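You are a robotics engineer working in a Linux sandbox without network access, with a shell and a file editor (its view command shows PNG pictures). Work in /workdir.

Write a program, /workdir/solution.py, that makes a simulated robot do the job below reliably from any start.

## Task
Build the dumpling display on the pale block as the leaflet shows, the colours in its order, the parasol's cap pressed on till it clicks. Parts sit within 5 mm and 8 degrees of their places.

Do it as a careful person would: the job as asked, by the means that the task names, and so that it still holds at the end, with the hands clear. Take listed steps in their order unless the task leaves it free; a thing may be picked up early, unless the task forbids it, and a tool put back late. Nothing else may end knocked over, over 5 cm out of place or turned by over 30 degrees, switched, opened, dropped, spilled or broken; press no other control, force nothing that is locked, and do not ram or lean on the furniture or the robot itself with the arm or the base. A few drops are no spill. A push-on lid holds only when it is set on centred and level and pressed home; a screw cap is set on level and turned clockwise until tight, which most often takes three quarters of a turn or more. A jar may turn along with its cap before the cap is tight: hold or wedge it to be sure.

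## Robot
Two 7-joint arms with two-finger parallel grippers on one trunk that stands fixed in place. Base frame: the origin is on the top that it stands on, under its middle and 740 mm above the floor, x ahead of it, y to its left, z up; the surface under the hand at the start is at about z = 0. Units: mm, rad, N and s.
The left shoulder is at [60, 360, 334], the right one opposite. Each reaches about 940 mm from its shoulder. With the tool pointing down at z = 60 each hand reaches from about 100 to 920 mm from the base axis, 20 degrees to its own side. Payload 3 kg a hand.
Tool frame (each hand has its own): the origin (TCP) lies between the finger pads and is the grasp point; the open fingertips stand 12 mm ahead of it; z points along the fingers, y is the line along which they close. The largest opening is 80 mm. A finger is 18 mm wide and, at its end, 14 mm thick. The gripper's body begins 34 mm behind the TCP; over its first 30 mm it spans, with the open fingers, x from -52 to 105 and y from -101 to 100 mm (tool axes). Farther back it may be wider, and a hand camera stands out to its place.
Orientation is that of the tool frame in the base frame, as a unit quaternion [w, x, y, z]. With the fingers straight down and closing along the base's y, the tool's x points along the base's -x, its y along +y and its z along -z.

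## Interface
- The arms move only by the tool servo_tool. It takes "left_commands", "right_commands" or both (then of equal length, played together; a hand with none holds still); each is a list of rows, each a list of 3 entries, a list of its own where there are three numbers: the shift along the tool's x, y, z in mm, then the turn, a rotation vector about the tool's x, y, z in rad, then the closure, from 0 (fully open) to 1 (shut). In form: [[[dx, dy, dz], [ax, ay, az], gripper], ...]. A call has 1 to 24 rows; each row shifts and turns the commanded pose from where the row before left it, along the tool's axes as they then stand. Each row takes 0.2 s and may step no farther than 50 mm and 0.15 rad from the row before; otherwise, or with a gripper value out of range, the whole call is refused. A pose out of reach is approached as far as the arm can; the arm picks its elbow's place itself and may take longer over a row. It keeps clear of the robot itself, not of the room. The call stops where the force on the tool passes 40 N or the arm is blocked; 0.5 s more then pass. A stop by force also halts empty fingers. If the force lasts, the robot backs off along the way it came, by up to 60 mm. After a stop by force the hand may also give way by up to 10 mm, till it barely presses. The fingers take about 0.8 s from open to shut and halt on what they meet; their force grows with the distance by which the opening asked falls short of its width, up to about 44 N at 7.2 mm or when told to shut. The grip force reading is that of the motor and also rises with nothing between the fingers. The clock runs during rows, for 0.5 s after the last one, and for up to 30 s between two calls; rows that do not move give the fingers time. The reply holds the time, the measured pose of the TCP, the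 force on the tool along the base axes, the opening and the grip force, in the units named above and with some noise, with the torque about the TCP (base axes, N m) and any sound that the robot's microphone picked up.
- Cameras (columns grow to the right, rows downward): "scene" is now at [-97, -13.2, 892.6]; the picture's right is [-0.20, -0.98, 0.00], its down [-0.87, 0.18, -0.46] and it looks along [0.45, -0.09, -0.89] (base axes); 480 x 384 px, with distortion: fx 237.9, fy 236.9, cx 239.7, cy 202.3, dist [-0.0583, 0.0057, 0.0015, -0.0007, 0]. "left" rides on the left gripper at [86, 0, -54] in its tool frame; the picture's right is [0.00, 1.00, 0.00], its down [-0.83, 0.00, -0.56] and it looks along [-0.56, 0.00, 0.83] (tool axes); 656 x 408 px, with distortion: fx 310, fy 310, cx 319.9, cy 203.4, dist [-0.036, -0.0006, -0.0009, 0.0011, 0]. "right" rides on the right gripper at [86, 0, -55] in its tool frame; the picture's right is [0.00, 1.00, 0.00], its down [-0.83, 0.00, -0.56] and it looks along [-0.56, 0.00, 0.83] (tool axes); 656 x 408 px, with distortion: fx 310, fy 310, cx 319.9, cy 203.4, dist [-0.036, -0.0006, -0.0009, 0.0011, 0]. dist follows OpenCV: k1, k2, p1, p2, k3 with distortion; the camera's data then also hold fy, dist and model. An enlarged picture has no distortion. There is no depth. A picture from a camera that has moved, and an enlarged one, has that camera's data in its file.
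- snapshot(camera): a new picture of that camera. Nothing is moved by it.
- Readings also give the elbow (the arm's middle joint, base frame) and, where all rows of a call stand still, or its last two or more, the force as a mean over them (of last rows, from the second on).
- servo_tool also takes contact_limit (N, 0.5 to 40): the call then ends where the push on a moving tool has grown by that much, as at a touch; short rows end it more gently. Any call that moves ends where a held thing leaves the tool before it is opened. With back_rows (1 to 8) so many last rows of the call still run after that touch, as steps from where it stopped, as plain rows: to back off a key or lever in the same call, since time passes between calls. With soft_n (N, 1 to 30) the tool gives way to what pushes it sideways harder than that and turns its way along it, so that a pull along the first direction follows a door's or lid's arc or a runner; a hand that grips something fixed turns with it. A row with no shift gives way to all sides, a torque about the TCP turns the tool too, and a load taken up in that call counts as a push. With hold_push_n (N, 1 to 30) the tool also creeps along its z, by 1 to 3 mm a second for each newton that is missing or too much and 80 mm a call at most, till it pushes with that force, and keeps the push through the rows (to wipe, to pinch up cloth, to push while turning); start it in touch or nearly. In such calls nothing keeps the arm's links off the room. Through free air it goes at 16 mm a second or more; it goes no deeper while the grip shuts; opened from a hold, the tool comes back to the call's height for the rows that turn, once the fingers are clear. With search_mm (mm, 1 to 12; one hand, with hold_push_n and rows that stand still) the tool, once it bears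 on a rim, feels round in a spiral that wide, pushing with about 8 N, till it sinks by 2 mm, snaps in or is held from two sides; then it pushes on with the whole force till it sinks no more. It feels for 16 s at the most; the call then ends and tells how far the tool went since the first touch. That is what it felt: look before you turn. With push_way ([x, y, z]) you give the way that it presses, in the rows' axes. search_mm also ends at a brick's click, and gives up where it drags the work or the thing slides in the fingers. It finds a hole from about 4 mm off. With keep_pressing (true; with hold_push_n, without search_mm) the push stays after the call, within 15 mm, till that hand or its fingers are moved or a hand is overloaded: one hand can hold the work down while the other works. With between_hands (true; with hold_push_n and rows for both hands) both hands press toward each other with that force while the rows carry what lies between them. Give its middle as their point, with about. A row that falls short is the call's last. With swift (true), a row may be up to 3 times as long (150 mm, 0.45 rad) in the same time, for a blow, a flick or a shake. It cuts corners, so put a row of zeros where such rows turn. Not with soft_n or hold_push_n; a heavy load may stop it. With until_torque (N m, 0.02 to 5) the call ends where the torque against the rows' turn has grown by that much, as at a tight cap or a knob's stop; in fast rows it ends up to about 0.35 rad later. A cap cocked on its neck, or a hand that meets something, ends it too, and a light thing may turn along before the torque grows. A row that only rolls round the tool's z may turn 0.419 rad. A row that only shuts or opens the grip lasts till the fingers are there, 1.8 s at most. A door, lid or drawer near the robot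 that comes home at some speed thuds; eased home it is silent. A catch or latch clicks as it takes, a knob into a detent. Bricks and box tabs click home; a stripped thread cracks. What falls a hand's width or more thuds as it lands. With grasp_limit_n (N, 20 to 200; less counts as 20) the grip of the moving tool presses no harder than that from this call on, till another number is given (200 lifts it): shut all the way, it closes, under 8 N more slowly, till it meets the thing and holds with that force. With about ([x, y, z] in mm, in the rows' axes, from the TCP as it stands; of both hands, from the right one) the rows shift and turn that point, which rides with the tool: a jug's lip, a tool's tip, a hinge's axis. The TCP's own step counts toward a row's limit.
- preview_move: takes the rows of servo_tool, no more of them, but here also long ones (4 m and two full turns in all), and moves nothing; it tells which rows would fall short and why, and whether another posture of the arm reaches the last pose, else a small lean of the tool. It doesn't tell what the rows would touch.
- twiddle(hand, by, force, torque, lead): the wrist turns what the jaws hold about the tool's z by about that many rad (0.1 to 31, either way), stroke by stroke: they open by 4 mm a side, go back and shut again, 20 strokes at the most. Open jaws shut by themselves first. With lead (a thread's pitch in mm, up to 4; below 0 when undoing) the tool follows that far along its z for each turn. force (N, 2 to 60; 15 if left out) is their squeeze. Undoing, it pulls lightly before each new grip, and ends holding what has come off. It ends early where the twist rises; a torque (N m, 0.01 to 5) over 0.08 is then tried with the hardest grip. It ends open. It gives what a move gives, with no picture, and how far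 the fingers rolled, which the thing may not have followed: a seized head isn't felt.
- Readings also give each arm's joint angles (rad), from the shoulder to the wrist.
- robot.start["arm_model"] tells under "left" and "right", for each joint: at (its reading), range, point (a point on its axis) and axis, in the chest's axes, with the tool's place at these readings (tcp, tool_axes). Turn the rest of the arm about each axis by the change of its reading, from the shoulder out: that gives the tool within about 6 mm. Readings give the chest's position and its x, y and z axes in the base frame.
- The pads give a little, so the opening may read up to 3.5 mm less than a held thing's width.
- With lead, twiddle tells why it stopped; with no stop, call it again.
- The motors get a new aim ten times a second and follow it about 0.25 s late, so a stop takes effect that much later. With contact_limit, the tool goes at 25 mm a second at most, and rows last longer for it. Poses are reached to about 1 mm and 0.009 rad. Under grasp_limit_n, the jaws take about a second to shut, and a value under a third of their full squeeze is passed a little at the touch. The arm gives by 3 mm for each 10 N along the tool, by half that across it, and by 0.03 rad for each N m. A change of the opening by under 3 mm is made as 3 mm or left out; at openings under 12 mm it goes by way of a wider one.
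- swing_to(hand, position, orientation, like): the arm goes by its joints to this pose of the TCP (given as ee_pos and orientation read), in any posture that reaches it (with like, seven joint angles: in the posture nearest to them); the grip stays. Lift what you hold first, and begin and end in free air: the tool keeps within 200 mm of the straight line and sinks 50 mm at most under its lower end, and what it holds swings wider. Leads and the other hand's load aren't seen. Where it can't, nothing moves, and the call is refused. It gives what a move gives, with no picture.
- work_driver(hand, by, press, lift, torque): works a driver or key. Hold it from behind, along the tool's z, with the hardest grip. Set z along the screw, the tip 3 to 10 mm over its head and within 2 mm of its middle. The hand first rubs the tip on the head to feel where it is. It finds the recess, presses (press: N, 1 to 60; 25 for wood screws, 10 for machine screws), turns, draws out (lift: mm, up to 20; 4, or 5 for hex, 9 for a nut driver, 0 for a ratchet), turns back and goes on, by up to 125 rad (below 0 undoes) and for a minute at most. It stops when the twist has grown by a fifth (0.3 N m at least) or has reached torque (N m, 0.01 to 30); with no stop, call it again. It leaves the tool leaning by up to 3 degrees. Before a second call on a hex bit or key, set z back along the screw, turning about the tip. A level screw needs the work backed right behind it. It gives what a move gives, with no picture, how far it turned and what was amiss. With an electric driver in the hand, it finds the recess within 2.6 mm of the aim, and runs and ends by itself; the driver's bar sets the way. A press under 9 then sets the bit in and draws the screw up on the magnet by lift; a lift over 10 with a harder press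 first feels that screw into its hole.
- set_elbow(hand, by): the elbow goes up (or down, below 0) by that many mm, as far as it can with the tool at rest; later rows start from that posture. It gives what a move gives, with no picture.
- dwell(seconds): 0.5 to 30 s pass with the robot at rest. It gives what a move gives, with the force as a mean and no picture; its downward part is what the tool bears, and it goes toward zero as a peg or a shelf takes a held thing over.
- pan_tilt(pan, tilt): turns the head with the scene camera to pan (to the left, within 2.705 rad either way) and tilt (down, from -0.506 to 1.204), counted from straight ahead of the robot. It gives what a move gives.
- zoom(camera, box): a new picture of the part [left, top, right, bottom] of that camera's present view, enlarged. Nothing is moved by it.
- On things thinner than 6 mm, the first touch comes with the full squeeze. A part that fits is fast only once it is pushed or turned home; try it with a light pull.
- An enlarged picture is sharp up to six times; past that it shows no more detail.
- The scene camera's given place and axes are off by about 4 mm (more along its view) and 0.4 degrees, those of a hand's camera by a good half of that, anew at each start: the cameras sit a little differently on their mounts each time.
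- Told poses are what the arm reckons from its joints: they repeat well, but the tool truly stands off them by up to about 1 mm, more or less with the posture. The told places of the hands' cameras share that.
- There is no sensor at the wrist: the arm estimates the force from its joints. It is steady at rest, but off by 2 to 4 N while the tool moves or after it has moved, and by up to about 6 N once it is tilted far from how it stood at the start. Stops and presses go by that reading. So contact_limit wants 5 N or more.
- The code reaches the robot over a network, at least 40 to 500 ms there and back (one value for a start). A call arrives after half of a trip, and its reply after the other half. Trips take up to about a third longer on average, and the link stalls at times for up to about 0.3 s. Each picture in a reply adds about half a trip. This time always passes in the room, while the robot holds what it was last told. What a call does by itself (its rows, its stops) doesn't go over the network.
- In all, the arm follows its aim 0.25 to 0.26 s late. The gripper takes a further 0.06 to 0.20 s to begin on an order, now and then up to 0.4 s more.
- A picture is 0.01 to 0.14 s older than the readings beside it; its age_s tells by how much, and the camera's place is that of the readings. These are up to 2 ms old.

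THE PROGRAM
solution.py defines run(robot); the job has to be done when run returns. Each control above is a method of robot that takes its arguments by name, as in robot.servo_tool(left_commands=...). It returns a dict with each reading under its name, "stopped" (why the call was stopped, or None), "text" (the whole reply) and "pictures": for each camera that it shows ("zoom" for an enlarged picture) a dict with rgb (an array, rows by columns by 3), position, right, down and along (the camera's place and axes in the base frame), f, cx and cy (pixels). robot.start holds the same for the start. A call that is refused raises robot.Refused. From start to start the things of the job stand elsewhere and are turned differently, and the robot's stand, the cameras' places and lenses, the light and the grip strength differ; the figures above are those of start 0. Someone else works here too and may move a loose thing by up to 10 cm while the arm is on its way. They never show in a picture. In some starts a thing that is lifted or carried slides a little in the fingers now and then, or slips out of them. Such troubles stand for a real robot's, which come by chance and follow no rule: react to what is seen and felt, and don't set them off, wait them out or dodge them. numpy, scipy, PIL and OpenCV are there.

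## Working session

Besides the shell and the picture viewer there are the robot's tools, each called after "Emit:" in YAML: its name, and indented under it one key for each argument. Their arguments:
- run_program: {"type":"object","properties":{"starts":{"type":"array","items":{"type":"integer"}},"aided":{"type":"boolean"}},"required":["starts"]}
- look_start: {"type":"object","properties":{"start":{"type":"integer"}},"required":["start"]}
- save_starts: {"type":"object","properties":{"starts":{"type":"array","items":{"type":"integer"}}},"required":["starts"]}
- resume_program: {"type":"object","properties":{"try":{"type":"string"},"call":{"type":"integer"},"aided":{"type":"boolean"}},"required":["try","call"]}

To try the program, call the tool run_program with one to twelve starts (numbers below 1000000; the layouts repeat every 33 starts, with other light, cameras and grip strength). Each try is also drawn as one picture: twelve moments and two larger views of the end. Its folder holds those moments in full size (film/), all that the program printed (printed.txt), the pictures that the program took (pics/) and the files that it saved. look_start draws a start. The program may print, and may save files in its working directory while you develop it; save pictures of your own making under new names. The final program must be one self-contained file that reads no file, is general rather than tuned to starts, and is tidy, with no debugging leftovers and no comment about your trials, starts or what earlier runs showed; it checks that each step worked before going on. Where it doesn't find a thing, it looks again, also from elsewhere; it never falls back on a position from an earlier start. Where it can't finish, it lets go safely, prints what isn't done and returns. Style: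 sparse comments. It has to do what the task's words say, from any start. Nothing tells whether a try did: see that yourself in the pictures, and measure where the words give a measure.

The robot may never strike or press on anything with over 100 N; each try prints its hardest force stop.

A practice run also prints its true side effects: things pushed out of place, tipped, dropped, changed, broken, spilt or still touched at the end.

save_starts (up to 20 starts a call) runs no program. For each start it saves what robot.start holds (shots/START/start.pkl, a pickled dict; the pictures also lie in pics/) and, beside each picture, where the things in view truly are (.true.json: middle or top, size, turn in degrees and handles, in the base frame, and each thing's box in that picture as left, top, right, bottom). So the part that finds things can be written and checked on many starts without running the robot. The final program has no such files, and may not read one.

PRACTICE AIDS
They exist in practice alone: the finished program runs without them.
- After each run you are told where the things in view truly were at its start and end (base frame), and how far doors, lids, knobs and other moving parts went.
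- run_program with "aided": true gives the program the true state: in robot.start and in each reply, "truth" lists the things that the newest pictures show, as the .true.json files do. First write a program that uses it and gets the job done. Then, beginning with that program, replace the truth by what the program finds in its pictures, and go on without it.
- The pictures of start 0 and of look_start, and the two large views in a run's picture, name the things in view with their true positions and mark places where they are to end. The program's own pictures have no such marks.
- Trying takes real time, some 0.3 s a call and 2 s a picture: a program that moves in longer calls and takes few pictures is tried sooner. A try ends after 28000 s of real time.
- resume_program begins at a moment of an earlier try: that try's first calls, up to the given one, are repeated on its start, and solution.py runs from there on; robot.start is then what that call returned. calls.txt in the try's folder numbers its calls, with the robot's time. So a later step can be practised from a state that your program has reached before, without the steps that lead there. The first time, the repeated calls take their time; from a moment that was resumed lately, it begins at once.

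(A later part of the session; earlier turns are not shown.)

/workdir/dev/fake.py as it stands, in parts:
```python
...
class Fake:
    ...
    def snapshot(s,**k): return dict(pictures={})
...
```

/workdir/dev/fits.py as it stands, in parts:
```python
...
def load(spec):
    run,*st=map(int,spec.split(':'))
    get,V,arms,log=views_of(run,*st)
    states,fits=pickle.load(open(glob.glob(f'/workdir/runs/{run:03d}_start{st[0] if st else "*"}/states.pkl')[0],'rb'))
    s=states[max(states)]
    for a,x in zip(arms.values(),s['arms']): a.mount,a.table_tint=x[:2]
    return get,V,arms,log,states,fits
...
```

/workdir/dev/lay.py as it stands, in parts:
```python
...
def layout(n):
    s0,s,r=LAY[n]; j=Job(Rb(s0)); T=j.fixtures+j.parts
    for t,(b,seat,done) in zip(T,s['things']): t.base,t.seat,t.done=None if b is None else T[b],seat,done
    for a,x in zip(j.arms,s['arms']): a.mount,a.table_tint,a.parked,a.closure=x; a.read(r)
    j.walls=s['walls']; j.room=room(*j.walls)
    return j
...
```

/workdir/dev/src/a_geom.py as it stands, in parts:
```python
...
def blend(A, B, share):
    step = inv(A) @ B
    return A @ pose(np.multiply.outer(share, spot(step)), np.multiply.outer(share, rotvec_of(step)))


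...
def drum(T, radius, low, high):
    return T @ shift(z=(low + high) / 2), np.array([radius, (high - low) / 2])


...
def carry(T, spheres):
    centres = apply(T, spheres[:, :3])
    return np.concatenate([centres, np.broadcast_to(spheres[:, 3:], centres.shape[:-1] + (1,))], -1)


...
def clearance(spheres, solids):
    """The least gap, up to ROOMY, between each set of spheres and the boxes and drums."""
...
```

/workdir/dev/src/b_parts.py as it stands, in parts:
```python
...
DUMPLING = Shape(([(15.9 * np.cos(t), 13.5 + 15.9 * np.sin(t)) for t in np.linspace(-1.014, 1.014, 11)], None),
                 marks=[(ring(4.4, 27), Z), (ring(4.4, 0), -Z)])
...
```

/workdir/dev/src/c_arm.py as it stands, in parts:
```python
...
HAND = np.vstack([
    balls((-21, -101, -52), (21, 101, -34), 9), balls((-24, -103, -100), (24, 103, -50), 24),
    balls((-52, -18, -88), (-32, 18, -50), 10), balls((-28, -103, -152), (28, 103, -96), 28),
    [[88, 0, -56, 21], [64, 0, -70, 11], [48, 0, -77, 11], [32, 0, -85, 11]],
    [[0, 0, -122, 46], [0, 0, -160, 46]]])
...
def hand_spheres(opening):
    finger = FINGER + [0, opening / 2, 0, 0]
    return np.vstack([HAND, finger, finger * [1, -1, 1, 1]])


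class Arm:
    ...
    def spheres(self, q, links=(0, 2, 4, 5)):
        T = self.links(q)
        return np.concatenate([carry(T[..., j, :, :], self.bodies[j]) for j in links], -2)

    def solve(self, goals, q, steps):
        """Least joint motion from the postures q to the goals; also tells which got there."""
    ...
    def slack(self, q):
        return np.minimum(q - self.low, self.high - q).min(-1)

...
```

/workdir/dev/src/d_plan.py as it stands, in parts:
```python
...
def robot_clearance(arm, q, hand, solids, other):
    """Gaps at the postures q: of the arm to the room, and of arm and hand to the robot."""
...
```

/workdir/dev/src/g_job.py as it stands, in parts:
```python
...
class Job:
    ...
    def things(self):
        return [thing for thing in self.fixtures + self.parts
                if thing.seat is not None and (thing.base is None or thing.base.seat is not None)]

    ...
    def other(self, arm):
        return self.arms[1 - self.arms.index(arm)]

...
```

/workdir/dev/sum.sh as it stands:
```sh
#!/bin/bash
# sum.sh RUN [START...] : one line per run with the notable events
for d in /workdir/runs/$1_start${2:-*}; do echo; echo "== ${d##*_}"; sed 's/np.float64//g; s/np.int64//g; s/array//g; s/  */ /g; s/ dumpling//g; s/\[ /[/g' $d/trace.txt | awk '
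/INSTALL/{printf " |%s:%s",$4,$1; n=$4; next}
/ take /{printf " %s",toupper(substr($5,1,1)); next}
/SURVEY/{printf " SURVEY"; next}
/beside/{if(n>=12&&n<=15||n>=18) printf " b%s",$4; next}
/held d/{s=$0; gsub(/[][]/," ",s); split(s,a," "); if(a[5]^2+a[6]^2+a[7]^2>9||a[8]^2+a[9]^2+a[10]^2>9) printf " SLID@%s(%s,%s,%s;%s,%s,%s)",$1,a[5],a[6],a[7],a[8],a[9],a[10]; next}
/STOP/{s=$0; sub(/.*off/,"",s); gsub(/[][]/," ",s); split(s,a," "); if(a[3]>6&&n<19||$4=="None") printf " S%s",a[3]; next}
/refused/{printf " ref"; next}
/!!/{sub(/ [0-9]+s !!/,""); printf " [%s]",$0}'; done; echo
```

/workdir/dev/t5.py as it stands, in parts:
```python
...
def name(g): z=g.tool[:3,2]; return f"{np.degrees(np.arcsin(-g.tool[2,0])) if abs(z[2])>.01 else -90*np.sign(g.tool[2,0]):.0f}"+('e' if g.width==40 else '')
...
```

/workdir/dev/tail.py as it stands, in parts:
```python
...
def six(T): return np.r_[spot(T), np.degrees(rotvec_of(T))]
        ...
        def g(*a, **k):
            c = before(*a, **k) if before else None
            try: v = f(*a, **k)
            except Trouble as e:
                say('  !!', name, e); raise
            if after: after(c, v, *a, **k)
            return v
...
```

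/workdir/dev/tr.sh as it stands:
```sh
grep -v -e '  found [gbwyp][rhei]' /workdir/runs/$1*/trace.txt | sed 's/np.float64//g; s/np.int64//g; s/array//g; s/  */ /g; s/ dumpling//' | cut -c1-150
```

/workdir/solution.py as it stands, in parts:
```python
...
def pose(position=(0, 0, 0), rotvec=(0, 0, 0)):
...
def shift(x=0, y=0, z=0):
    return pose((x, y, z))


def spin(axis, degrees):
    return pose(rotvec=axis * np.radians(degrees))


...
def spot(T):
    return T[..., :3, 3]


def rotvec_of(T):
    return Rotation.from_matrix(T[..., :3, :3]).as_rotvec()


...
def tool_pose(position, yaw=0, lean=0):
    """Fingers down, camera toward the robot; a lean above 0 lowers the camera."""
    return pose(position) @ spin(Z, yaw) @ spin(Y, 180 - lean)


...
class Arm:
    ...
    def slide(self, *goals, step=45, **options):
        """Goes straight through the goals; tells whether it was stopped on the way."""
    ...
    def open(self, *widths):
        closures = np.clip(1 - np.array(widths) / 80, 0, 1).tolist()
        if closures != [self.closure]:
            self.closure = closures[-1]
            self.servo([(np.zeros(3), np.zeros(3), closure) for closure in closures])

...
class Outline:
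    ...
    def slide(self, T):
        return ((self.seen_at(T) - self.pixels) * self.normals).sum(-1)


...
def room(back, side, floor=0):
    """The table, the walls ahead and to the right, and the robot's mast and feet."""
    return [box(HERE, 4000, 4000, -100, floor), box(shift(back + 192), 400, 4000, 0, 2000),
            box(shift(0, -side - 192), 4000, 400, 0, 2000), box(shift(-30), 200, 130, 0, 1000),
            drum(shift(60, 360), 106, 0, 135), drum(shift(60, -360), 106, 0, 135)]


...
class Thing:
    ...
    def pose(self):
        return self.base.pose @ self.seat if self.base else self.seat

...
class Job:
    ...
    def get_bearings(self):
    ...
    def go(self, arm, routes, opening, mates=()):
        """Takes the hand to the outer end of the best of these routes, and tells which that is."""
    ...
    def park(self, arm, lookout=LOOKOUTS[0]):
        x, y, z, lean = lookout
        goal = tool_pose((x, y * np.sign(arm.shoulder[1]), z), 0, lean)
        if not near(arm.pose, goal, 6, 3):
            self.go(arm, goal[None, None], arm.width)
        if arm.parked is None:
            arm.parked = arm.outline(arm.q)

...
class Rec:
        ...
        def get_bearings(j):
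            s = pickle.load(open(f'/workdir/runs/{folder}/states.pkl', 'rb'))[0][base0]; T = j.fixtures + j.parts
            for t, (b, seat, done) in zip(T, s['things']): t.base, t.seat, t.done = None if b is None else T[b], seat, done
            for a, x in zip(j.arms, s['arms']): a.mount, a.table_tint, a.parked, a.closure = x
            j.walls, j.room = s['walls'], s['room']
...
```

View /workdir/runs/025_start16/film.png

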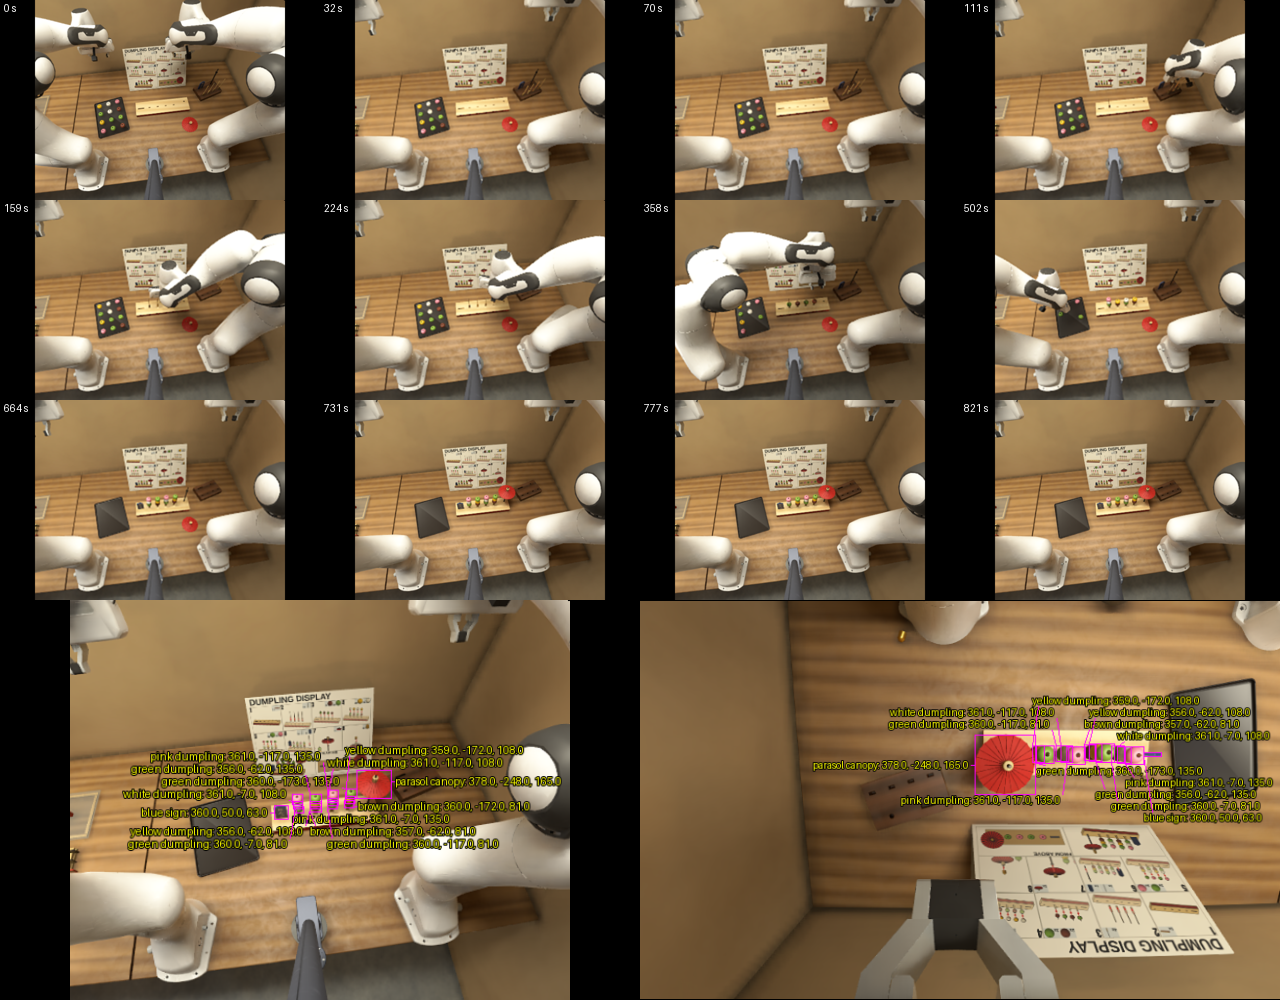

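```bash
cd /workdir && cat dev/rec.py | head -40; cat > /tmp/probe_tail.py <<'E'

import pickle
def run(robot):
    j=Job(robot); j.room=room(700,560,floor=200); out=[]
    for a in j.arms: a.slide(shift(z=400-a.pose[2,3])@a.pose)
    for a in j.arms: a.open(36); j.park(a)
    base=np.array([60,-360,0.])
    for a,cases in ((j.arms[1],[(b,l,y) for b in (0,-55,45) for l,y in ((0,0),(0,180),(-30,0),(30,180),(-45,0),(45,180),(-60,0),(-45,40),(45,220),(-45,-40),(45,140))]),(j.arms[0],[(b,l,y) for b in (20,60) for l,y in ((0,40),(30,40),(45,60),(-30,200))])):
        for b,l,y in cases:
            d=spin(Z,b)[:3,0]
            top=tool_pose(base+d*250+Z*290,b+y,l)
            try: j.go(a,top[None,None],36)
            except Trouble as e: print(a.side,b,l,y,e); continue
            path=[a.pose]+[tool_pose(base+d*r+Z*25,b+y,l) for r in [250]+list(range(192,54,-6))]
            steps=inv(path[:-1])@np.array(path[1:])
            rows=[[list(map(float,s)),list(map(float,t)),a.closure] for s,t in zip(spot(steps),rotvec_of(steps))]
            r=robot.preview_move(**{a.side+'_commands':rows})
            out.append((a.side,b,l,y,a.q,path,r['text']))
        j.park(a)
    pickle.dump(out,open('probe.pkl','wb')); print(out[0][-1]); print(out[4][-1])
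E
cat dev/src/[a-z]_*.py /tmp/probe_tail.py > solution.py
```

```text
# ---- dev only
import pickle, time
class Rec:
    def __init__(s, robot):
        s.robot = robot; s.start = robot.start; s.Refused = robot.Refused; s.log = []; s.t0 = time.time()
    def __getattr__(s, name):
        def call(**kw):
            t = time.time()
            try:
                r = getattr(s.robot, name)(**kw)
            except s.robot.Refused as e:
                s.log.append((name, kw, str(e), time.time() - t)); raise
            c = dict(r); c['pictures'] = {k: dict(v, rgb=cv2.imencode('.png', v['rgb'])[1]) for k, v in r.get('pictures', {}).items()}
            s.log.append((name, kw, c, time.time() - t))
            return r
        return call
    def save(s):
        pickle.dump((s.start, s.log), open('log.pkl', 'wb'))
        print('calls', len(s.log), 'real', round(time.time() - s.t0), 'in calls', round(sum(l[3] for l in s.log)))
```

Emit:
run_program:
  starts: [16]
  aided: true

```text
start 16: the program ran to its end; ended at 127 s after 53 calls; force stops 0; side effects: none; picture: runs/028_start16/film.png
truly, at the start (base frame, mm): bamboo stick middle [405.0, -391.0, 85.0], turned -73.0 degrees; bamboo stick middle [419.0, -434.0, 85.0], turned -73.0 degrees; bamboo stick middle [432.0, -477.0, 85.0], turned -73.0 degrees; bamboo stick middle [446.0, -520.0, 85.0], turned -73.0 degrees; green dumpling middle [320.0, 189.0, 18.0], turned -79.0 degrees; white dumpling middle [430.0, 273.0, 18.0], turned -79.0 degrees; pink dumpling middle [236.0, 299.0, 18.0], turned -79.0 degrees; brown dumpling middle [381.0, 200.0, 18.0], turned -79.0 degrees; yellow dumpling middle [297.0, 310.0, 18.0], turned -79.0 degrees; green dumpling middle [358.0, 322.0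, 18.0], turned -79.0 degrees; green dumpling middle [248.0, 238.0, 18.0], turned -79.0 degrees; white dumpling middle [369.0, 261.0, 18.0], turned -79.0 degrees; pink dumpling middle [442.0, 212.0, 18.0], turned -79.0 degrees; brown dumpling middle [259.0, 177.0, 18.0], turned -79.0 degrees; yellow dumpling middle [418.0, 334.0, 18.0], turned -79.0 degrees; green dumpling middle [308.0, 250.0, 18.0], turned -79.0 degrees
truly, at the end (base frame, mm): bamboo stick middle [405.0, -391.0, 85.0], turned -73.0 degrees; bamboo stick middle [419.0, -434.0, 85.0], turned -73.0 degrees; bamboo stick middle [432.0, -477.0, 85.0], turned -73.0 degrees; bamboo stick middle [446.0, -520.0, 85.0], turned -73.0 degrees; green dumpling middle [320.0, 189.0, 18.0], turned -79.0 degrees; white dumpling middle [430.0, 273.0, 18.0], turned -79.0 degrees; pink dumpling middle [236.0, 299.0, 18.0], turned -79.0 degrees; brown dumpling middle [381.0, 200.0, 18.0], turned -79.0 degrees; yellow dumpling middle [297.0, 310.0, 18.0], turned -79.0 degrees; green dumpling middle [358.0, 322.0, 18.0], turned -79.0 degrees; green dumpling middle [248.0, 238.0, 18.0], turned -79.0 degrees; white dumpling middle [369.0, 261.0, 18.0], turned -79.0 degrees; pink dumpling middle [442.0, 212.0, 18.0], turned -79.0 degrees; brown dumpling middle [259.0, 177.0, 18.0], turned -79.0 degrees; yellow dumpling middle [418.0, 334.0, 18.0], turned -79.0 degrees; green dumpling middle [308.0, 250.0, 18.0], turned -79.0 degrees
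right 0 0 0 no room for the right hand
right 0 0 180 no room for the right hand
right -55 0 0 no room for the right hand
right -55 0 180 no room for the right hand
right -55 -30 0 no room for the right hand
right -55 30 180 no room for the right hand
right -55 -45 0 no room for the right hand
right -55 45 180 no room for the right hand
right -55 -60 0 no room for the right hand
right -55 -45 40 no room for the right hand
right -55 45 220 no room for the right hand
right -55 -45 -40 no room for the right hand
right -55 45 140 no room for the right hand
right 45 0 180 no room for the right hand
left 20 0 40 no room for the left hand
left 20 30 40 no room for the left hand
left 20 45 60 no room for the left hand
left 60 0 40 no room for the left hand
left 60 30 40 no room for the left hand
left 60 -30 200 no room for the left hand
right hand would fall short: row 7, 8, 9, 10, 11, 12, 13, 14, 15, 16, 17, 18, 19, 20, 21, 22, 23, 24 (row 7: joint 4 at its end (1 is at the shoulder); short by 5.0 mm and 0.0 rad; no clear posture reaches the last pose from here)
right hand would fall short: row 17, 18, 19, 20, 21, 22, 23, 24 (row 17: the arm would meet the robot's body; short by 6.0 mm and 0.0 rad; no clear posture reaches the last pose from here)
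```

```bash
cd /workdir && cat > /tmp/p.py <<'E'
import sys; sys.path.insert(0,'/workdir')
from dev.lay import *
import re
j=layout(16); base=np.array([60,-360,0.])
for side,b,l,y,q,path,text in pickle.load(open(glob.glob('runs/028*/probe.pkl')[0],'rb')):
    a=j.arms[side=='right']; m=re.search(r'\(row (\d+): ([^;]*); short by ([\d.]+)',text)
    if not m: print(side,b,l,y,text); continue
    k=int(m[1]); T=path[k]; q=q[None]
    for P in list(blend(path[0],path[1],np.linspace(0,1,12)))+path[1:k+1]: q,_=a.solve(P[None],q,8)
    S=np.vstack([carry(T,hand_spheres(36)),a.spheres(q[0],(4,5))]); r=norm(S[:,:2]-base[:2],axis=1)-S[:,3]
    lo=S[:,2]-S[:,3]<140; i=np.argmin(np.where(lo,r,999)); i2=np.argmin(np.where(~lo,r,999))
    print(side,b,l,y,'r',round(norm(spot(T)[:2]-base[:2])),m[2][:28],m[3],'| low',i,(S[i,:3]-base).round(),r[i].round(),'| high',i2,(S[i2,:3]-base).round(),r[i2].round(),'q4',q[0,3].round(2))
print(len(HAND),len(hand_spheres(3)))
E
python3 - < /tmp/p.py
```

```text
right 0 -30 0 r 162 joint 4 at its end (1 is at  5.0 | low 71 [114.   0. 117.] 93.0 | high 98 [195.   1. 249.] 139.0 q4 3.04
right 0 30 180 r 144 joint 4, 7 at its end (1 is  8.0 | low 62 [138.   0.  98.] 128.0 | high 96 [198.   3. 407.] 138.0 q4 3.04
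right 0 -45 0 r 126 the arm would meet the robot 9.0 | low 71 [103.   0. 127.] 82.0 | high 98 [210.  -1. 234.] 154.0 q4 2.97
right 0 45 180 r 102 the arm would meet the robot 4.0 | low 83 [ 90. -25.  23.] 91.0 | high 98 [187.   1. 234.] 131.0 q4 3.04
right 0 -60 0 r 102 the arm would meet the robot 6.0 | low 71 [106.   0. 129.] 85.0 | high 98 [237.  -4. 205.] 181.0 q4 2.86
right 0 -45 40 r 126 the arm would meet the robot 8.0 | low 71 [109. -15. 127.] 89.0 | high 99 [147. 102. 236.] 123.0 q4 3.0
right 0 45 220 r 120 the arm would meet the robot 5.0 | low 91 [95. 11. 23.] 93.0 | high 99 [140. 106. 235.] 119.0 q4 3.02
right 0 -45 -40 r 132 the arm would meet the robot 4.0 | low 71 [115.  15. 127.] 95.0 | high 97 [ 150. -129.  221.] 142.0 q4 3.01
right 0 45 140 r 120 the arm would meet the robot 4.0 | low 83 [ 95. -11.  23.] 93.0 | high 97 [ 138. -123.  225.] 129.0 q4 3.03
right 45 0 0 r 250 joint 2, 4 at its end (1 is  152.0 | low 71 [115. 115.  81.] 141.0 | high 97 [ 69. 146. 232.] 105.0 q4 2.91
right 45 -30 0 r 162 the arm would meet the robot 4.0 | low 71 [ 80.  80. 117.] 93.0 | high 98 [139. 137. 249.] 139.0 q4 3.04
right 45 30 180 r 144 joint 4, 7 at its end (1 is  8.0 | low 62 [97. 97. 98.] 128.0 | high 96 [139. 141. 408.] 138.0 q4 3.04
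right 45 -45 0 r 132 the arm would meet the robot 5.0 | low 71 [ 77.  77. 127.] 88.0 | high 98 [154. 151. 234.] 160.0 q4 2.96
right 45 45 180 r 102 the arm would meet the robot 7.0 | low 91 [46. 81. 23.] 91.0 | high 98 [132. 133. 234.] 131.0 q4 3.04
right 45 -60 0 r 108 the arm would meet the robot 3.0 | low 71 [ 80.  80. 129.] 91.0 | high 98 [174. 170. 205.] 187.0 q4 2.84
right 45 -45 40 r 132 the arm would meet the robot 5.0 | low 71 [ 91.  71. 127.] 95.0 | high 99 [ 35. 180. 236.] 128.0 q4 2.99
right 45 45 220 r 126 the arm would meet the robot 4.0 | low 91 [63. 79. 23.] 99.0 | high 99 [ 29. 178. 235.] 124.0 q4 3.01
right 45 -45 -40 r 132 the arm would meet the robot 7.0 | low 71 [ 71.  91. 127.] 95.0 | high 97 [181.  34. 236.] 128.0 q4 2.99
right 45 45 140 r 120 the arm would meet the robot 8.0 | low 83 [75. 59. 23.] 93.0 | high 97 [171.  28. 237.] 117.0 q4 3.02
left 20 -30 200 r 250 the arm would meet the other 210.0 | low 103 [168.  29. 177.] 122.0 | high 105 [143.   8. 233.] 95.0 q4 1.35
left 60 45 60 r 192 the arm would meet the robot 33.0 | low 70 [ 75.  53. 113.] 64.0 | high 97 [ 92.  78. 243.] 64.0 q4 1.38
77 93
```

```bash
cd /workdir && cat > /tmp/w.py <<'E'
import sys; sys.path.insert(0,'/workdir')
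from dev.lay import *
j=layout(22); p=min([x for x in j.parts if x.name=='brown dumpling'],key=lambda x:norm(spot(x.pose)-[195,371,0]))
print([ (x.name[:2],spot(x.pose)[:2].round()) for x in j.parts[4:16]], six(j.tray.pose))
gone=[x for x in j.parts[4:16] if x.name=='brown dumpling' and x is not p]
others=[(t.pose@T,h) for t in j.things() if t is not p and t not in gone and t.shape is DUMPLING for T,h in t.shape.solids]
fixed=[(t.pose@T,h) for t in j.things() if t.shape is not DUMPLING for T,h in t.shape.solids]+j.room[:4]
drum_=[drum(shift(60,360),100,0,135)]
for arm in j.arms:
  for lean in (-60,-52,-45,-37,-30,-15,0,15,22,30):
    R=np.array([p.pose@spin(Z,y)@tool_pose((0,0,13.5),0,lean)@shift(z=-b) for y in range(0,360,5) for b in (4,7.5)])
    body,fingers=np.split(hand_spheres(41),[len(HAND)])
    S=carry(R,hand_spheres(41)); g=np.c_[clearance(S,others),clearance(S,fixed),clearance(S,drum_)]
    best=[]
    for i in np.flatnonzero(g[:,1:].min(1)>-4):
        seeds=arm.seeds(R[[i]])[0]; q,re=arm.solve(np.repeat(R[[i]],len(seeds),0),seeds,25); q=q[re]
        if not len(q): continue
        tr,tb=robot_clearance(arm,q,HAND,fixed+drum_,j.other(arm).parked)
        for k in range(len(q)): best.append([*g[i],tr[k],tb[k],arm.slack(q[k])*100,i//2*5,i%2])
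    if best:
        best=np.array(best); print(arm.side,lean,best[best[:,:6].min(1).argmax()].round(1),best[best[:,1:6].min(1).argmax()].round(1))
E
python3 - < /tmp/w.py
```

```text
[('gr', array([352., 449.])), ('br', array([195., 371.])), ('gr', array([273., 410.])), ('br', array([315., 332.])), ('wh', array([393., 372.])), ('ye', array([410., 430.])), ('wh', array([332., 390.])), ('ye', array([293., 469.])), ('pi', array([373., 313.])), ('gr', array([214., 430.])), ('pi', array([234., 488.])), ('gr', array([256., 351.]))] [ 302.31  399.21    0.     -0.     -0.   -108.37]
left -60 [-7.5 -0.  25.4 30.  63.3 29.4  5.   1. ] [-8.4  0.9 25.4 30.  63.2 29.2 10.   1. ]
left -52 [ -0.7  -0.6   3.5  30.   50.5  13.  310.    1. ] [-15.    3.6  10.6  30.   49.1  18.1  25.    1. ]
left -45 [-0.   0.3  2.9 30.  42.4  6.1 50.   1. ] [-3.7  1.2  1.8 30.  41.3  6.9 45.   1. ]
left -37 [  3.4   0.1  -3.4  30.  -16.2   0.1  55.    1. ] [  3.4   0.1  -3.4  30.  -16.2   0.1  55.    1. ]
right -60 [ -7.9  -4.   14.    9.4  53.5  61.8 330.    1. ] [ -9.6  -1.8  22.8  16.6  54.9  34.6 350.    1. ]
right -52 [ -0.7  -0.6   3.5   8.6  42.5  55.5 310.    1. ] [ -0.7  -0.6   3.5   8.6  42.5  55.5 310.    1. ]
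right -45 [  4.4  -0.8   3.9  16.2  35.3  52.  315.    1. ] [  4.4  -0.8   3.9  16.2  35.3  52.  315.    1. ]
right -37 [  9.1  -0.3  -3.8  30.   29.5  37.9 315.    1. ] [  9.1  -0.3  -3.8  30.   29.5  37.9 315.    1. ]
right 15 [  6.8   1.9   2.3  30.   11.5  37.9 185.    1. ] [  6.8   1.9   2.3  30.   11.5  37.9 185.    1. ]
right 22 [  3.9   1.   11.4  11.4   5.8  56.4 180.    1. ] [ -8.4   4.3   9.9  24.3   7.2  24.  205.    1. ]
right 30 [  3.1   0.2  21.7  25.8  30.7  53.5 175.    1. ] [ -8.4   3.3  21.6   3.5  31.3  24.  195.    1. ]
```

```bash
cd /workdir && for r in 019 020 021 022 023 025; do for d in runs/${r}_start*; do [ -f $d/trace.txt ] && echo "$d: $(dev/sum.sh $r ${d##*start} | tr '|' '\n' | grep -E 'SLID|slipped|stopped on|not where' | sed -E 's/^([0-9]+):[0-9]+/#\1/' | cut -c1-170 | tr '\n' ';')"; done; done; grep -l "left the tool" runs/*/calls.txt
```

```text
runs/019_start11: #0 R S23.7 S23.1 S23.4 S23.2 SLID@88(2.3,-1.4,1.8;0.1,-0.3,-0.1) S23.5 SLID@96(-1.8,2.6,0.7;-0.2,-1.6,-0.4) S22.1 S21.6 [105 give the stick does not go in] SLID@107(1.1,2;
runs/020_start5: 
runs/021_start6: #3 R SLID@119(3.3,-1.5,9.7;0.4,-0.1,-0.1) S26.3 S25.3 S25.1 S25.9 S25.4 S25.4 S25.2 [169 give the stick does not go in] S25.1 S25.4 S24.3 S24.5 S24.6 S25. S25.5 [217 give;
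runs/022_start6: #3 R SLID@119(0.3,0.1,10.6;-0.1,-0.3,6.6) ;#11 L SLID@250(-0.5,0.3,1.6;-3.5,0.3,-1.4) ;#16 R [353 give no room for the right hand] L [368 give no room for the left hand] SLID@370(14.7,-0.1,11.6;-0.,9.2,-0.) SLID@373(-5.7,-0.7,2.1;0.1,-2.9,-0.2) L [383 give ;
runs/023_start44: 
runs/023_start7: #2 R SLID@88(-0.4,0.4,-1.3;-1.4,-0.5,3.9) ;#5 L [134 grip the brown is not where it was] SURVEY L ;
runs/023_start9:  SURVEY L SLID@55(-0.2,0.3,0.2;-0.,3.3,0.) ;#1 R SLID@99(1.4,-1.1,6.2;0.3,0.5,1.3) S22.5 ;#3 R SLID@139(-0.3,-0.1,-1.6;0.4,-0.8,4.6) ;#10 L SLID@248(0.7,0.1,-0.5;-3.8,0.2,0.2) ;
runs/025_start12: 
runs/025_start13: #12 L [237 grip the pink is not where it was] SURVEY R b3.3 ;#16 R [331 swing the right arm was stopped on its way] [331 give the right arm was stopped on its way] [331 give the sign slipped out] SURVEY ;
runs/025_start15:  SURVEY L SLID@56(-2.1,1.,0.4;-0.1,3.8,-0.1) ;#12 L [269 grip the pink is not where it was] SURVEY R b0.7 ;
runs/025_start16: #3 R S21.7 S21.4 S21.6 S21.3 S21.8 SLID@138(-0.1,-0.2,-0.9;-0.,-0.6,6.2) ;
runs/025_start18: #1 R SLID@68(-0.9,2.1,5.6;-0.2,-0.3,0.1) S22.6 S22.1 ;#2 R SLID@99(-0.5,0.4,-1.1;-0.5,-0.4,3.2) ;#16 R SLID@325(-1.7,1.,7.8;-0.,2.6,-0.9) SLID@328(-15.4,-0.9,-3.1;0.1,-10.2,0.7) SLID@331(2.7,0.5,2.5;-0.1,0.6,-0.) ;#18 L [361 grip the canopy is not where it was] SURVEY R b0.9 ;
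runs/025_start19: #2 R SLID@104(-0.,0.4,-0.4;-0.4,-0.2,4.7) ;#7 L SLID@185(0.3,0.8,2.7;0.3,1.5,3.) ;
runs/025_start21: #19 R [405 grip the cap is not where it was] SURVEY R b0.8;
runs/025_start22: 
```

```bash
cd /workdir && dev/tr.sh 025_start13 | sed -n '/INSTALL 16/,/SURVEY/p'; grep -A12 -n "INSTALL 16" runs/025_start18/trace.txt | cut -c1-140 | sed 's/np.float64//g' | head -24; python3 - <<'E'
import pickle
s0,log=pickle.load(open('/workdir/runs/025_start13/log.pkl','rb'))[:2]
for i in range(324,332):
    n,k,r,t=log[i]
    print(i+1,n,r if isinstance(r,str) else (r.get('t'),r.get('right_ee_pos'),r.get('right_gripper_width'),r.get('right_grip_force'),r.get('stopped'),r.get('heard')))
print(log[329][2]['text'][:900])
E
```

```text
322 499s INSTALL 16 sign
323 505s take sign right [ -8. 0. 74. 173.9 -0. 46.6] at [ 437.8 -265.8 18. ]
326 509s fit rack 0.62 d [ 1.9 -0.1 -0.1] [0. 0. 0.1]
326 509s fit sign 0.86 d [-0.4 -0.1 0. ] [-0.2 -0.3 -0.4]
327 512s slide 9 off [ 0.1 -0. 0.5] F [2.3, 0.9, 1.1] w 26.2 
328 513s took w 5.8 inhand [-30.2 0.1 68.6 173.8 0.1 46.3]
329 515s give sign block
331 518s !! swing the right arm was stopped on its way
331 518s !! give the right arm was stopped on its way
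331 518s give sign rack
331 518s !! give the sign slipped out
331 518s SURVEY 1
272:315 503s INSTALL 16 sign
273-316 510s  take sign right [ -8.    0.   74.  173.9  -0.   46.6] at [ 415.9 -287.7   17.1]
274-319 514s    fit rack 0.53 d [-0.4  0.  -0.1] [0.  0.  0.1]
275-319 514s    fit sign 0.91 d [-0.8 -0.  -0. ] [-0.2 -0.1 -0.2]
276-320 518s    slide 9  off [ 0.5 -0.1 -0.6] F [-0.8, -2.7, 1.7] w 26.7 
277-321 519s  took w 5.6 inhand [ -30.1    0.6   67.4 -173.7    0.4  -47. ]
278-322 520s  give sign block
279-325 524s    held d [-1.7  1.   7.8] [-0.   2.6 -0.9]
280-326 524s    fit block 0.42 d [0. 0. 0.] [0. 0. 0.]
281-328 526s    held d [-15.4  -0.9  -3.1] [  0.1 -10.2   0.7]
282-329 526s    fit block 0.75 d [-0.9 -0.1 -0.2] [ 0.  0. -0.]
283-331 528s    held d [2.7 0.5 2.5] [-0.1  0.6 -0. ]
284-332 528s    fit block 0.42 d [0. 0. 0.] [ 0.  0. -0.]
325 swing_to (508.6, [436.0, -257.8, 146.4], 26.2, 0.1, None, None)
326 zoom (None, None, None, None, None, None)
327 servo_tool (512.0, [436.9, -257.9, 92.3], 26.2, 0.1, None, None)
328 servo_tool (513.2, [436.8, -257.9, 92.4], 5.8, 23.3, None, None)
329 servo_tool (514.6, [436.6, -257.4, 147.5], 5.8, 22.6, None, None)
330 swing_to (516.6, [486.8, -62.0, 178.8], 0.0, 18.0, 'stopped (right hand): the held thing left the tool; the commanded pose is now the measured one', None)
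331 swing_to (518.3, [436.5, -258.0, 147.3], 0.0, 18.2, None, None)
332 servo_tool (519.5, [436.6, -257.8, 147.2], 0.0, 17.8, None, None)
t: 516.6
left_ee_pos: [399.8, 340.8, 600.4]
left_orientation: [-0.208, 0.001, 0.978, -0.001]
left_contact_force: [-0.3, 0.9, -0.6]
left_wrist_torque: [0.09, 0.05, -0.26]
left_gripper_width: 43.2
left_grip_force: 0.1
left_joint angles: [0.096, -0.293, -0.04, 1.642, 0.017, 2.21, 0.063]
left_elbow: [48.0, 365.1, 659.9]
right_ee_pos: [486.8, -62.0, 178.8]
right_orientation: [0.157, 0.726, -0.637, 0.205]
right_contact_force: [0.5, -1.1, 1.5]
right_wrist_torque: [0.37, -0.01, -0.12]
right_gripper_width: 0.0
right_grip_force: 18.0
right_joint angles: [0.709, 0.281, 0.035, 2.107, -0.508, 1.101, -0.644]
right_elbow: [185.1, -249.0, 614.9]
chest position: [-0.1, 0.3, 334.1]
chest axes: [[1.0, 0.0006, 0.0001], [-0.0006, 1.0, 0.0], [-0.0001, 0.0, 1.0]]
head pan, tilt: [-0.07, 1.112]
stopped (right hand): the held thing left the tool; the commanded pose is now the measured one
```

```bash
cd /workdir && ls shots | tr '\n' ' '; python3 - <<'E'
import json,glob
for d in sorted(glob.glob('/workdir/shots/*'),key=lambda d:int(d.split('/')[-1])):
    for f in glob.glob(d+'/pics/*.true.json'):
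        for t in json.load(open(f))['things']:
            if 'parasol cap' in t['name']: print(d[-3:],f[-22:],t['centre'])
E
ls runs/028_start16/film
```

```text
0 1 10 11 12 13 14 15 16 17 18 19 2 20 21 22 23 24 25 26 27 28 29 3 30 31 32 4 5 6 7 8 9 00_0s.png
01_13s.png
02_24s.png
03_35s.png
04_49s.png
05_62s.png
06_67s.png
07_78s.png
08_91s.png
09_104s.png
10_119s.png
11_127s.png
```

Emit:
run_program:
  starts: [49]
  aided: true

```text
start 49: the program ran to its end; ended at 116 s after 53 calls; force stops 0; side effects: none; picture: runs/029_start49/film.png
truly, at the start (base frame, mm): bamboo stick middle [419.0, -434.0, 85.0], turned -73.0 degrees; green dumpling middle [320.0, 189.0, 18.0], turned -79.0 degrees; white dumpling middle [430.0, 273.0, 18.0], turned -79.0 degrees; pink dumpling middle [236.0, 299.0, 18.0], turned -79.0 degrees; brown dumpling middle [381.0, 201.0, 18.0], turned -79.0 degrees; yellow dumpling middle [297.0, 311.0, 18.0], turned -79.0 degrees; green dumpling middle [358.0, 322.0, 18.0], turned -79.0 degrees; green dumpling middle [248.0, 238.0, 18.0], turned -79.0 degrees; white dumpling middle [369.0, 261.0, 18.0], turned -79.0 degrees; pink dumpling middle [442.0, 212.0, 18.0], turned -79.0 degrees; brown dumpling middle [259.0, 177.0, 18.0], turned -79.0 degrees; yellow dumpling middle [418.0, 334.0, 18.0], turned -79.0 degrees; green dumpling middle [308.0, 250.0, 18.0], turned -79.0 degrees; blue sign middle [474.0, -390.0, 63.0], turned -73.0 degrees; parasol pole middle [501.0, -478.0, 102.0], turned -73.0 degrees; parasol canopy middle [217.0, -257.0, 19.0], turned -150.0 degrees
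truly, at the end (base frame, mm): bamboo stick middle [405.0, -391.0, 85.0], turned -73.0 degrees; bamboo stick middle [419.0, -434.0, 85.0], turned -73.0 degrees; bamboo stick middle [432.0, -477.0, 85.0], turned -73.0 degrees; bamboo stick middle [446.0, -520.0, 85.0], turned -73.0 degrees; green dumpling middle [320.0, 189.0, 18.0], turned -79.0 degrees; white dumpling middle [430.0, 273.0, 18.0], turned -79.0 degrees; pink dumpling middle [236.0, 299.0, 18.0], turned -79.0 degrees; brown dumpling middle [381.0, 201.0, 18.0], turned -79.0 degrees; yellow dumpling middle [297.0, 311.0, 18.0], turned -79.0 degrees; green dumpling middle [358.0, 322.0, 18.0], turned -79.0 degrees; green dumpling middle [248.0, 238.0, 18.0], turned -79.0 degrees; white dumpling middle [369.0, 261.0, 18.0], turned -79.0 degrees; pink dumpling middle [442.0, 212.0, 18.0], turned -79.0 degrees; brown dumpling middle [259.0, 177.0, 18.0], turned -79.0 degrees; yellow dumpling middle [418.0, 334.0, 18.0], turned -79.0 degrees; green dumpling middle [308.0, 250.0, 18.0], turned -79.0 degrees
right 0 0 0 no room for the right hand
right 0 0 180 no room for the right hand
right -55 0 0 no room for the right hand
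right -55 0 180 no room for the right hand
right -55 -30 0 no room for the right hand
right -55 30 180 no room for the right hand
right -55 -45 0 no room for the right hand
right -55 45 180 no room for the right hand
right -55 -60 0 no room for the right hand
right -55 -45 40 no room for the right hand
right -55 45 220 no room for the right hand
right -55 -45 -40 no room for the right hand
right -55 45 140 no room for the right hand
right 45 0 180 no room for the right hand
left 20 0 40 no room for the left hand
left 20 30 40 no room for the left hand
left 20 45 60 no room for the left hand
left 60 0 40 no room for the left hand
left 60 30 40 no room for the left hand
left 60 -30 200 no room for the left hand
right hand would fall short: row 7, 8, 9, 10, 11, 12, 13, 14, 15, 16, 17, 18, 19, 20, 21, 22, 23, 24 (row 7: joint 4 at its end (1 is at the shoulder); short by 6.0 mm and 0.0 rad; no clear posture reaches the last pose from here)
right hand would fall short: row 17, 18, 19, 20, 21, 22, 23, 24 (row 17: the arm would meet the robot's body; short by 5.0 mm and 0.0 rad; no clear posture reaches the last pose from here)
```

```bash
cd /workdir && cat > /tmp/probe_tail.py <<'E'

import pickle
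def run(robot):
    j=Job(robot); j.get_bearings(); out=[]; print(spot(j.cap.pose),j.cap.pose[:3,2],j.walls)
    base=np.array([60,-360,0.]); a=j.arms[1]
    for b,l,y,w in [(-59,-45,0,30),(-59,-52,0,30),(-59,-60,0,30),(-59,-75,0,30),(-59,-75,0,0),(-59,-75,0,80),(-59,-52,20,30),(-59,-52,39,24),(-59,-60,39,24),(-59,-52,-20,30),(-30,-75,0,30),(0,-75,0,30),(0,-75,0,0),(-80,-75,0,30)]:
            d=spin(Z,b)[:3,0]; a.open(w)
            top=tool_pose(base+d*150+Z*130,b+y,l)
            try: j.go(a,top[None,None],w)
            except Trouble as e: print(a.side,b,l,y,e); continue
            path=[a.pose]+[tool_pose(base+d*r+Z*16,b+y,l) for r in [160]+list(range(148,80,-3))]
            steps=inv(path[:-1])@np.array(path[1:])
            rows=[[list(map(float,s)),list(map(float,t)),a.closure] for s,t in zip(spot(steps),rotvec_of(steps))]
            r=robot.preview_move(**{a.side+'_commands':rows})
            out.append((a.side,b,l,(y,w),a.q,path,r['text']))
            if l==-60 and y==0: r=robot.snapshot(camera='right'); print([(t['name'],t['centre']) for t in r['truth'] if 'cap' in t['name']])
    pickle.dump(out,open('probe.pkl','wb'))
E
cat dev/src/[a-z]_*.py /tmp/probe_tail.py > solution.py
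```

```text
(no output)
```

Emit:
run_program:
  starts: [49]
  aided: true

```text
start 49: the program ran to its end; ended at 92 s after 62 calls; force stops 0; side effects: none; picture: runs/030_start49/film.png
truly, at the start (base frame, mm): bamboo stick middle [419.0, -434.0, 85.0], turned -73.0 degrees; green dumpling middle [320.0, 189.0, 18.0], turned -79.0 degrees; white dumpling middle [430.0, 273.0, 18.0], turned -79.0 degrees; pink dumpling middle [236.0, 299.0, 18.0], turned -79.0 degrees; brown dumpling middle [381.0, 201.0, 18.0], turned -79.0 degrees; yellow dumpling middle [297.0, 311.0, 18.0], turned -79.0 degrees; green dumpling middle [358.0, 322.0, 18.0], turned -79.0 degrees; green dumpling middle [248.0, 238.0, 18.0], turned -79.0 degrees; white dumpling middle [369.0, 261.0, 18.0], turned -79.0 degrees; pink dumpling middle [442.0, 212.0, 18.0], turned -79.0 degrees; brown dumpling middle [259.0, 177.0, 18.0], turned -79.0 degrees; yellow dumpling middle [418.0, 334.0, 18.0], turned -79.0 degrees; green dumpling middle [308.0, 250.0, 18.0], turned -79.0 degrees; blue sign middle [474.0, -390.0, 63.0], turned -73.0 degrees; parasol pole middle [501.0, -478.0, 102.0], turned -73.0 degrees; parasol canopy middle [217.0, -257.0, 19.0], turned -150.0 degrees
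truly, at the end (base frame, mm): bamboo stick middle [405.0, -391.0, 85.0], turned -73.0 degrees; bamboo stick middle [419.0, -434.0, 85.0], turned -73.0 degrees; green dumpling middle [320.0, 189.0, 18.0], turned -79.0 degrees; white dumpling middle [430.0, 273.0, 18.0], turned -79.0 degrees; pink dumpling middle [236.0, 299.0, 18.0], turned -79.0 degrees; brown dumpling middle [381.0, 201.0, 18.0], turned -79.0 degrees; yellow dumpling middle [297.0, 311.0, 18.0], turned -79.0 degrees; green dumpling middle [358.0, 322.0, 18.0], turned -79.0 degrees; green dumpling middle [248.0, 238.0, 18.0], turned -79.0 degrees; white dumpling middle [369.0, 261.0, 18.0], turned -79.0 degrees; pink dumpling middle [442.0, 212.0, 18.0], turned -79.0 degrees; brown dumpling middle [259.0, 177.0, 18.0], turned -79.0 degrees; yellow dumpling middle [418.0, 334.0, 18.0], turned -79.0 degrees; green dumpling middle [308.0, 250.0, 18.0], turned -79.0 degrees; blue sign middle [474.0, -390.0, 63.0], turned -73.0 degrees; parasol pole middle [501.0, -478.0, 102.0], turned -73.0 degrees
[ 108.40649915 -445.31786721    7.98733933] [ 9.41588071e-01 -3.36766841e-01  2.22044605e-16] (np.float64(745.1585803927303), np.int64(692))
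right -59 -45 0 no room for the right hand
right -59 -52 0 no room for the right hand
right -59 -60 0 no room for the right hand
right -59 -75 0 no room for the right hand
right -59 -75 0 no room for the right hand
right -59 -75 0 no room for the right hand
right -59 -52 -20 no room for the right hand
right 0 -75 0 no room for the right hand
right 0 -75 0 no room for the right hand
right -80 -75 0 no room for the right hand
```

```bash
cd /workdir && sed -i 's/028\*/030*/; s/hand_spheres(36)/hand_spheres(y[1])/' /tmp/p.py && python3 - < /tmp/p.py; ls runs/030_start49/pics | tail -3
```

```text
right -59 -52 (20, 30) r 112 the arm would meet the robot 5.0 | low 71 [ 50. -90. 120.] 82.0 | high 99 [ 184. -111.  214.] 159.0 q4 2.92
right -59 -52 (39, 24) r 112 the arm would meet the robot 4.0 | low 71 [ 48. -93. 120.] 83.0 | high 99 [194. -59. 205.] 147.0 q4 2.96
right -59 -60 (39, 24) r 103 the arm would meet the robot 3.0 | low 84 [ 48. -66.  17.] 79.0 | high 99 [202. -71. 197.] 158.0 q4 2.88
right -30 -75 (0, 30) every row is in reach
77 93
053_zoom.png
054_zoom.json
054_zoom.png
```

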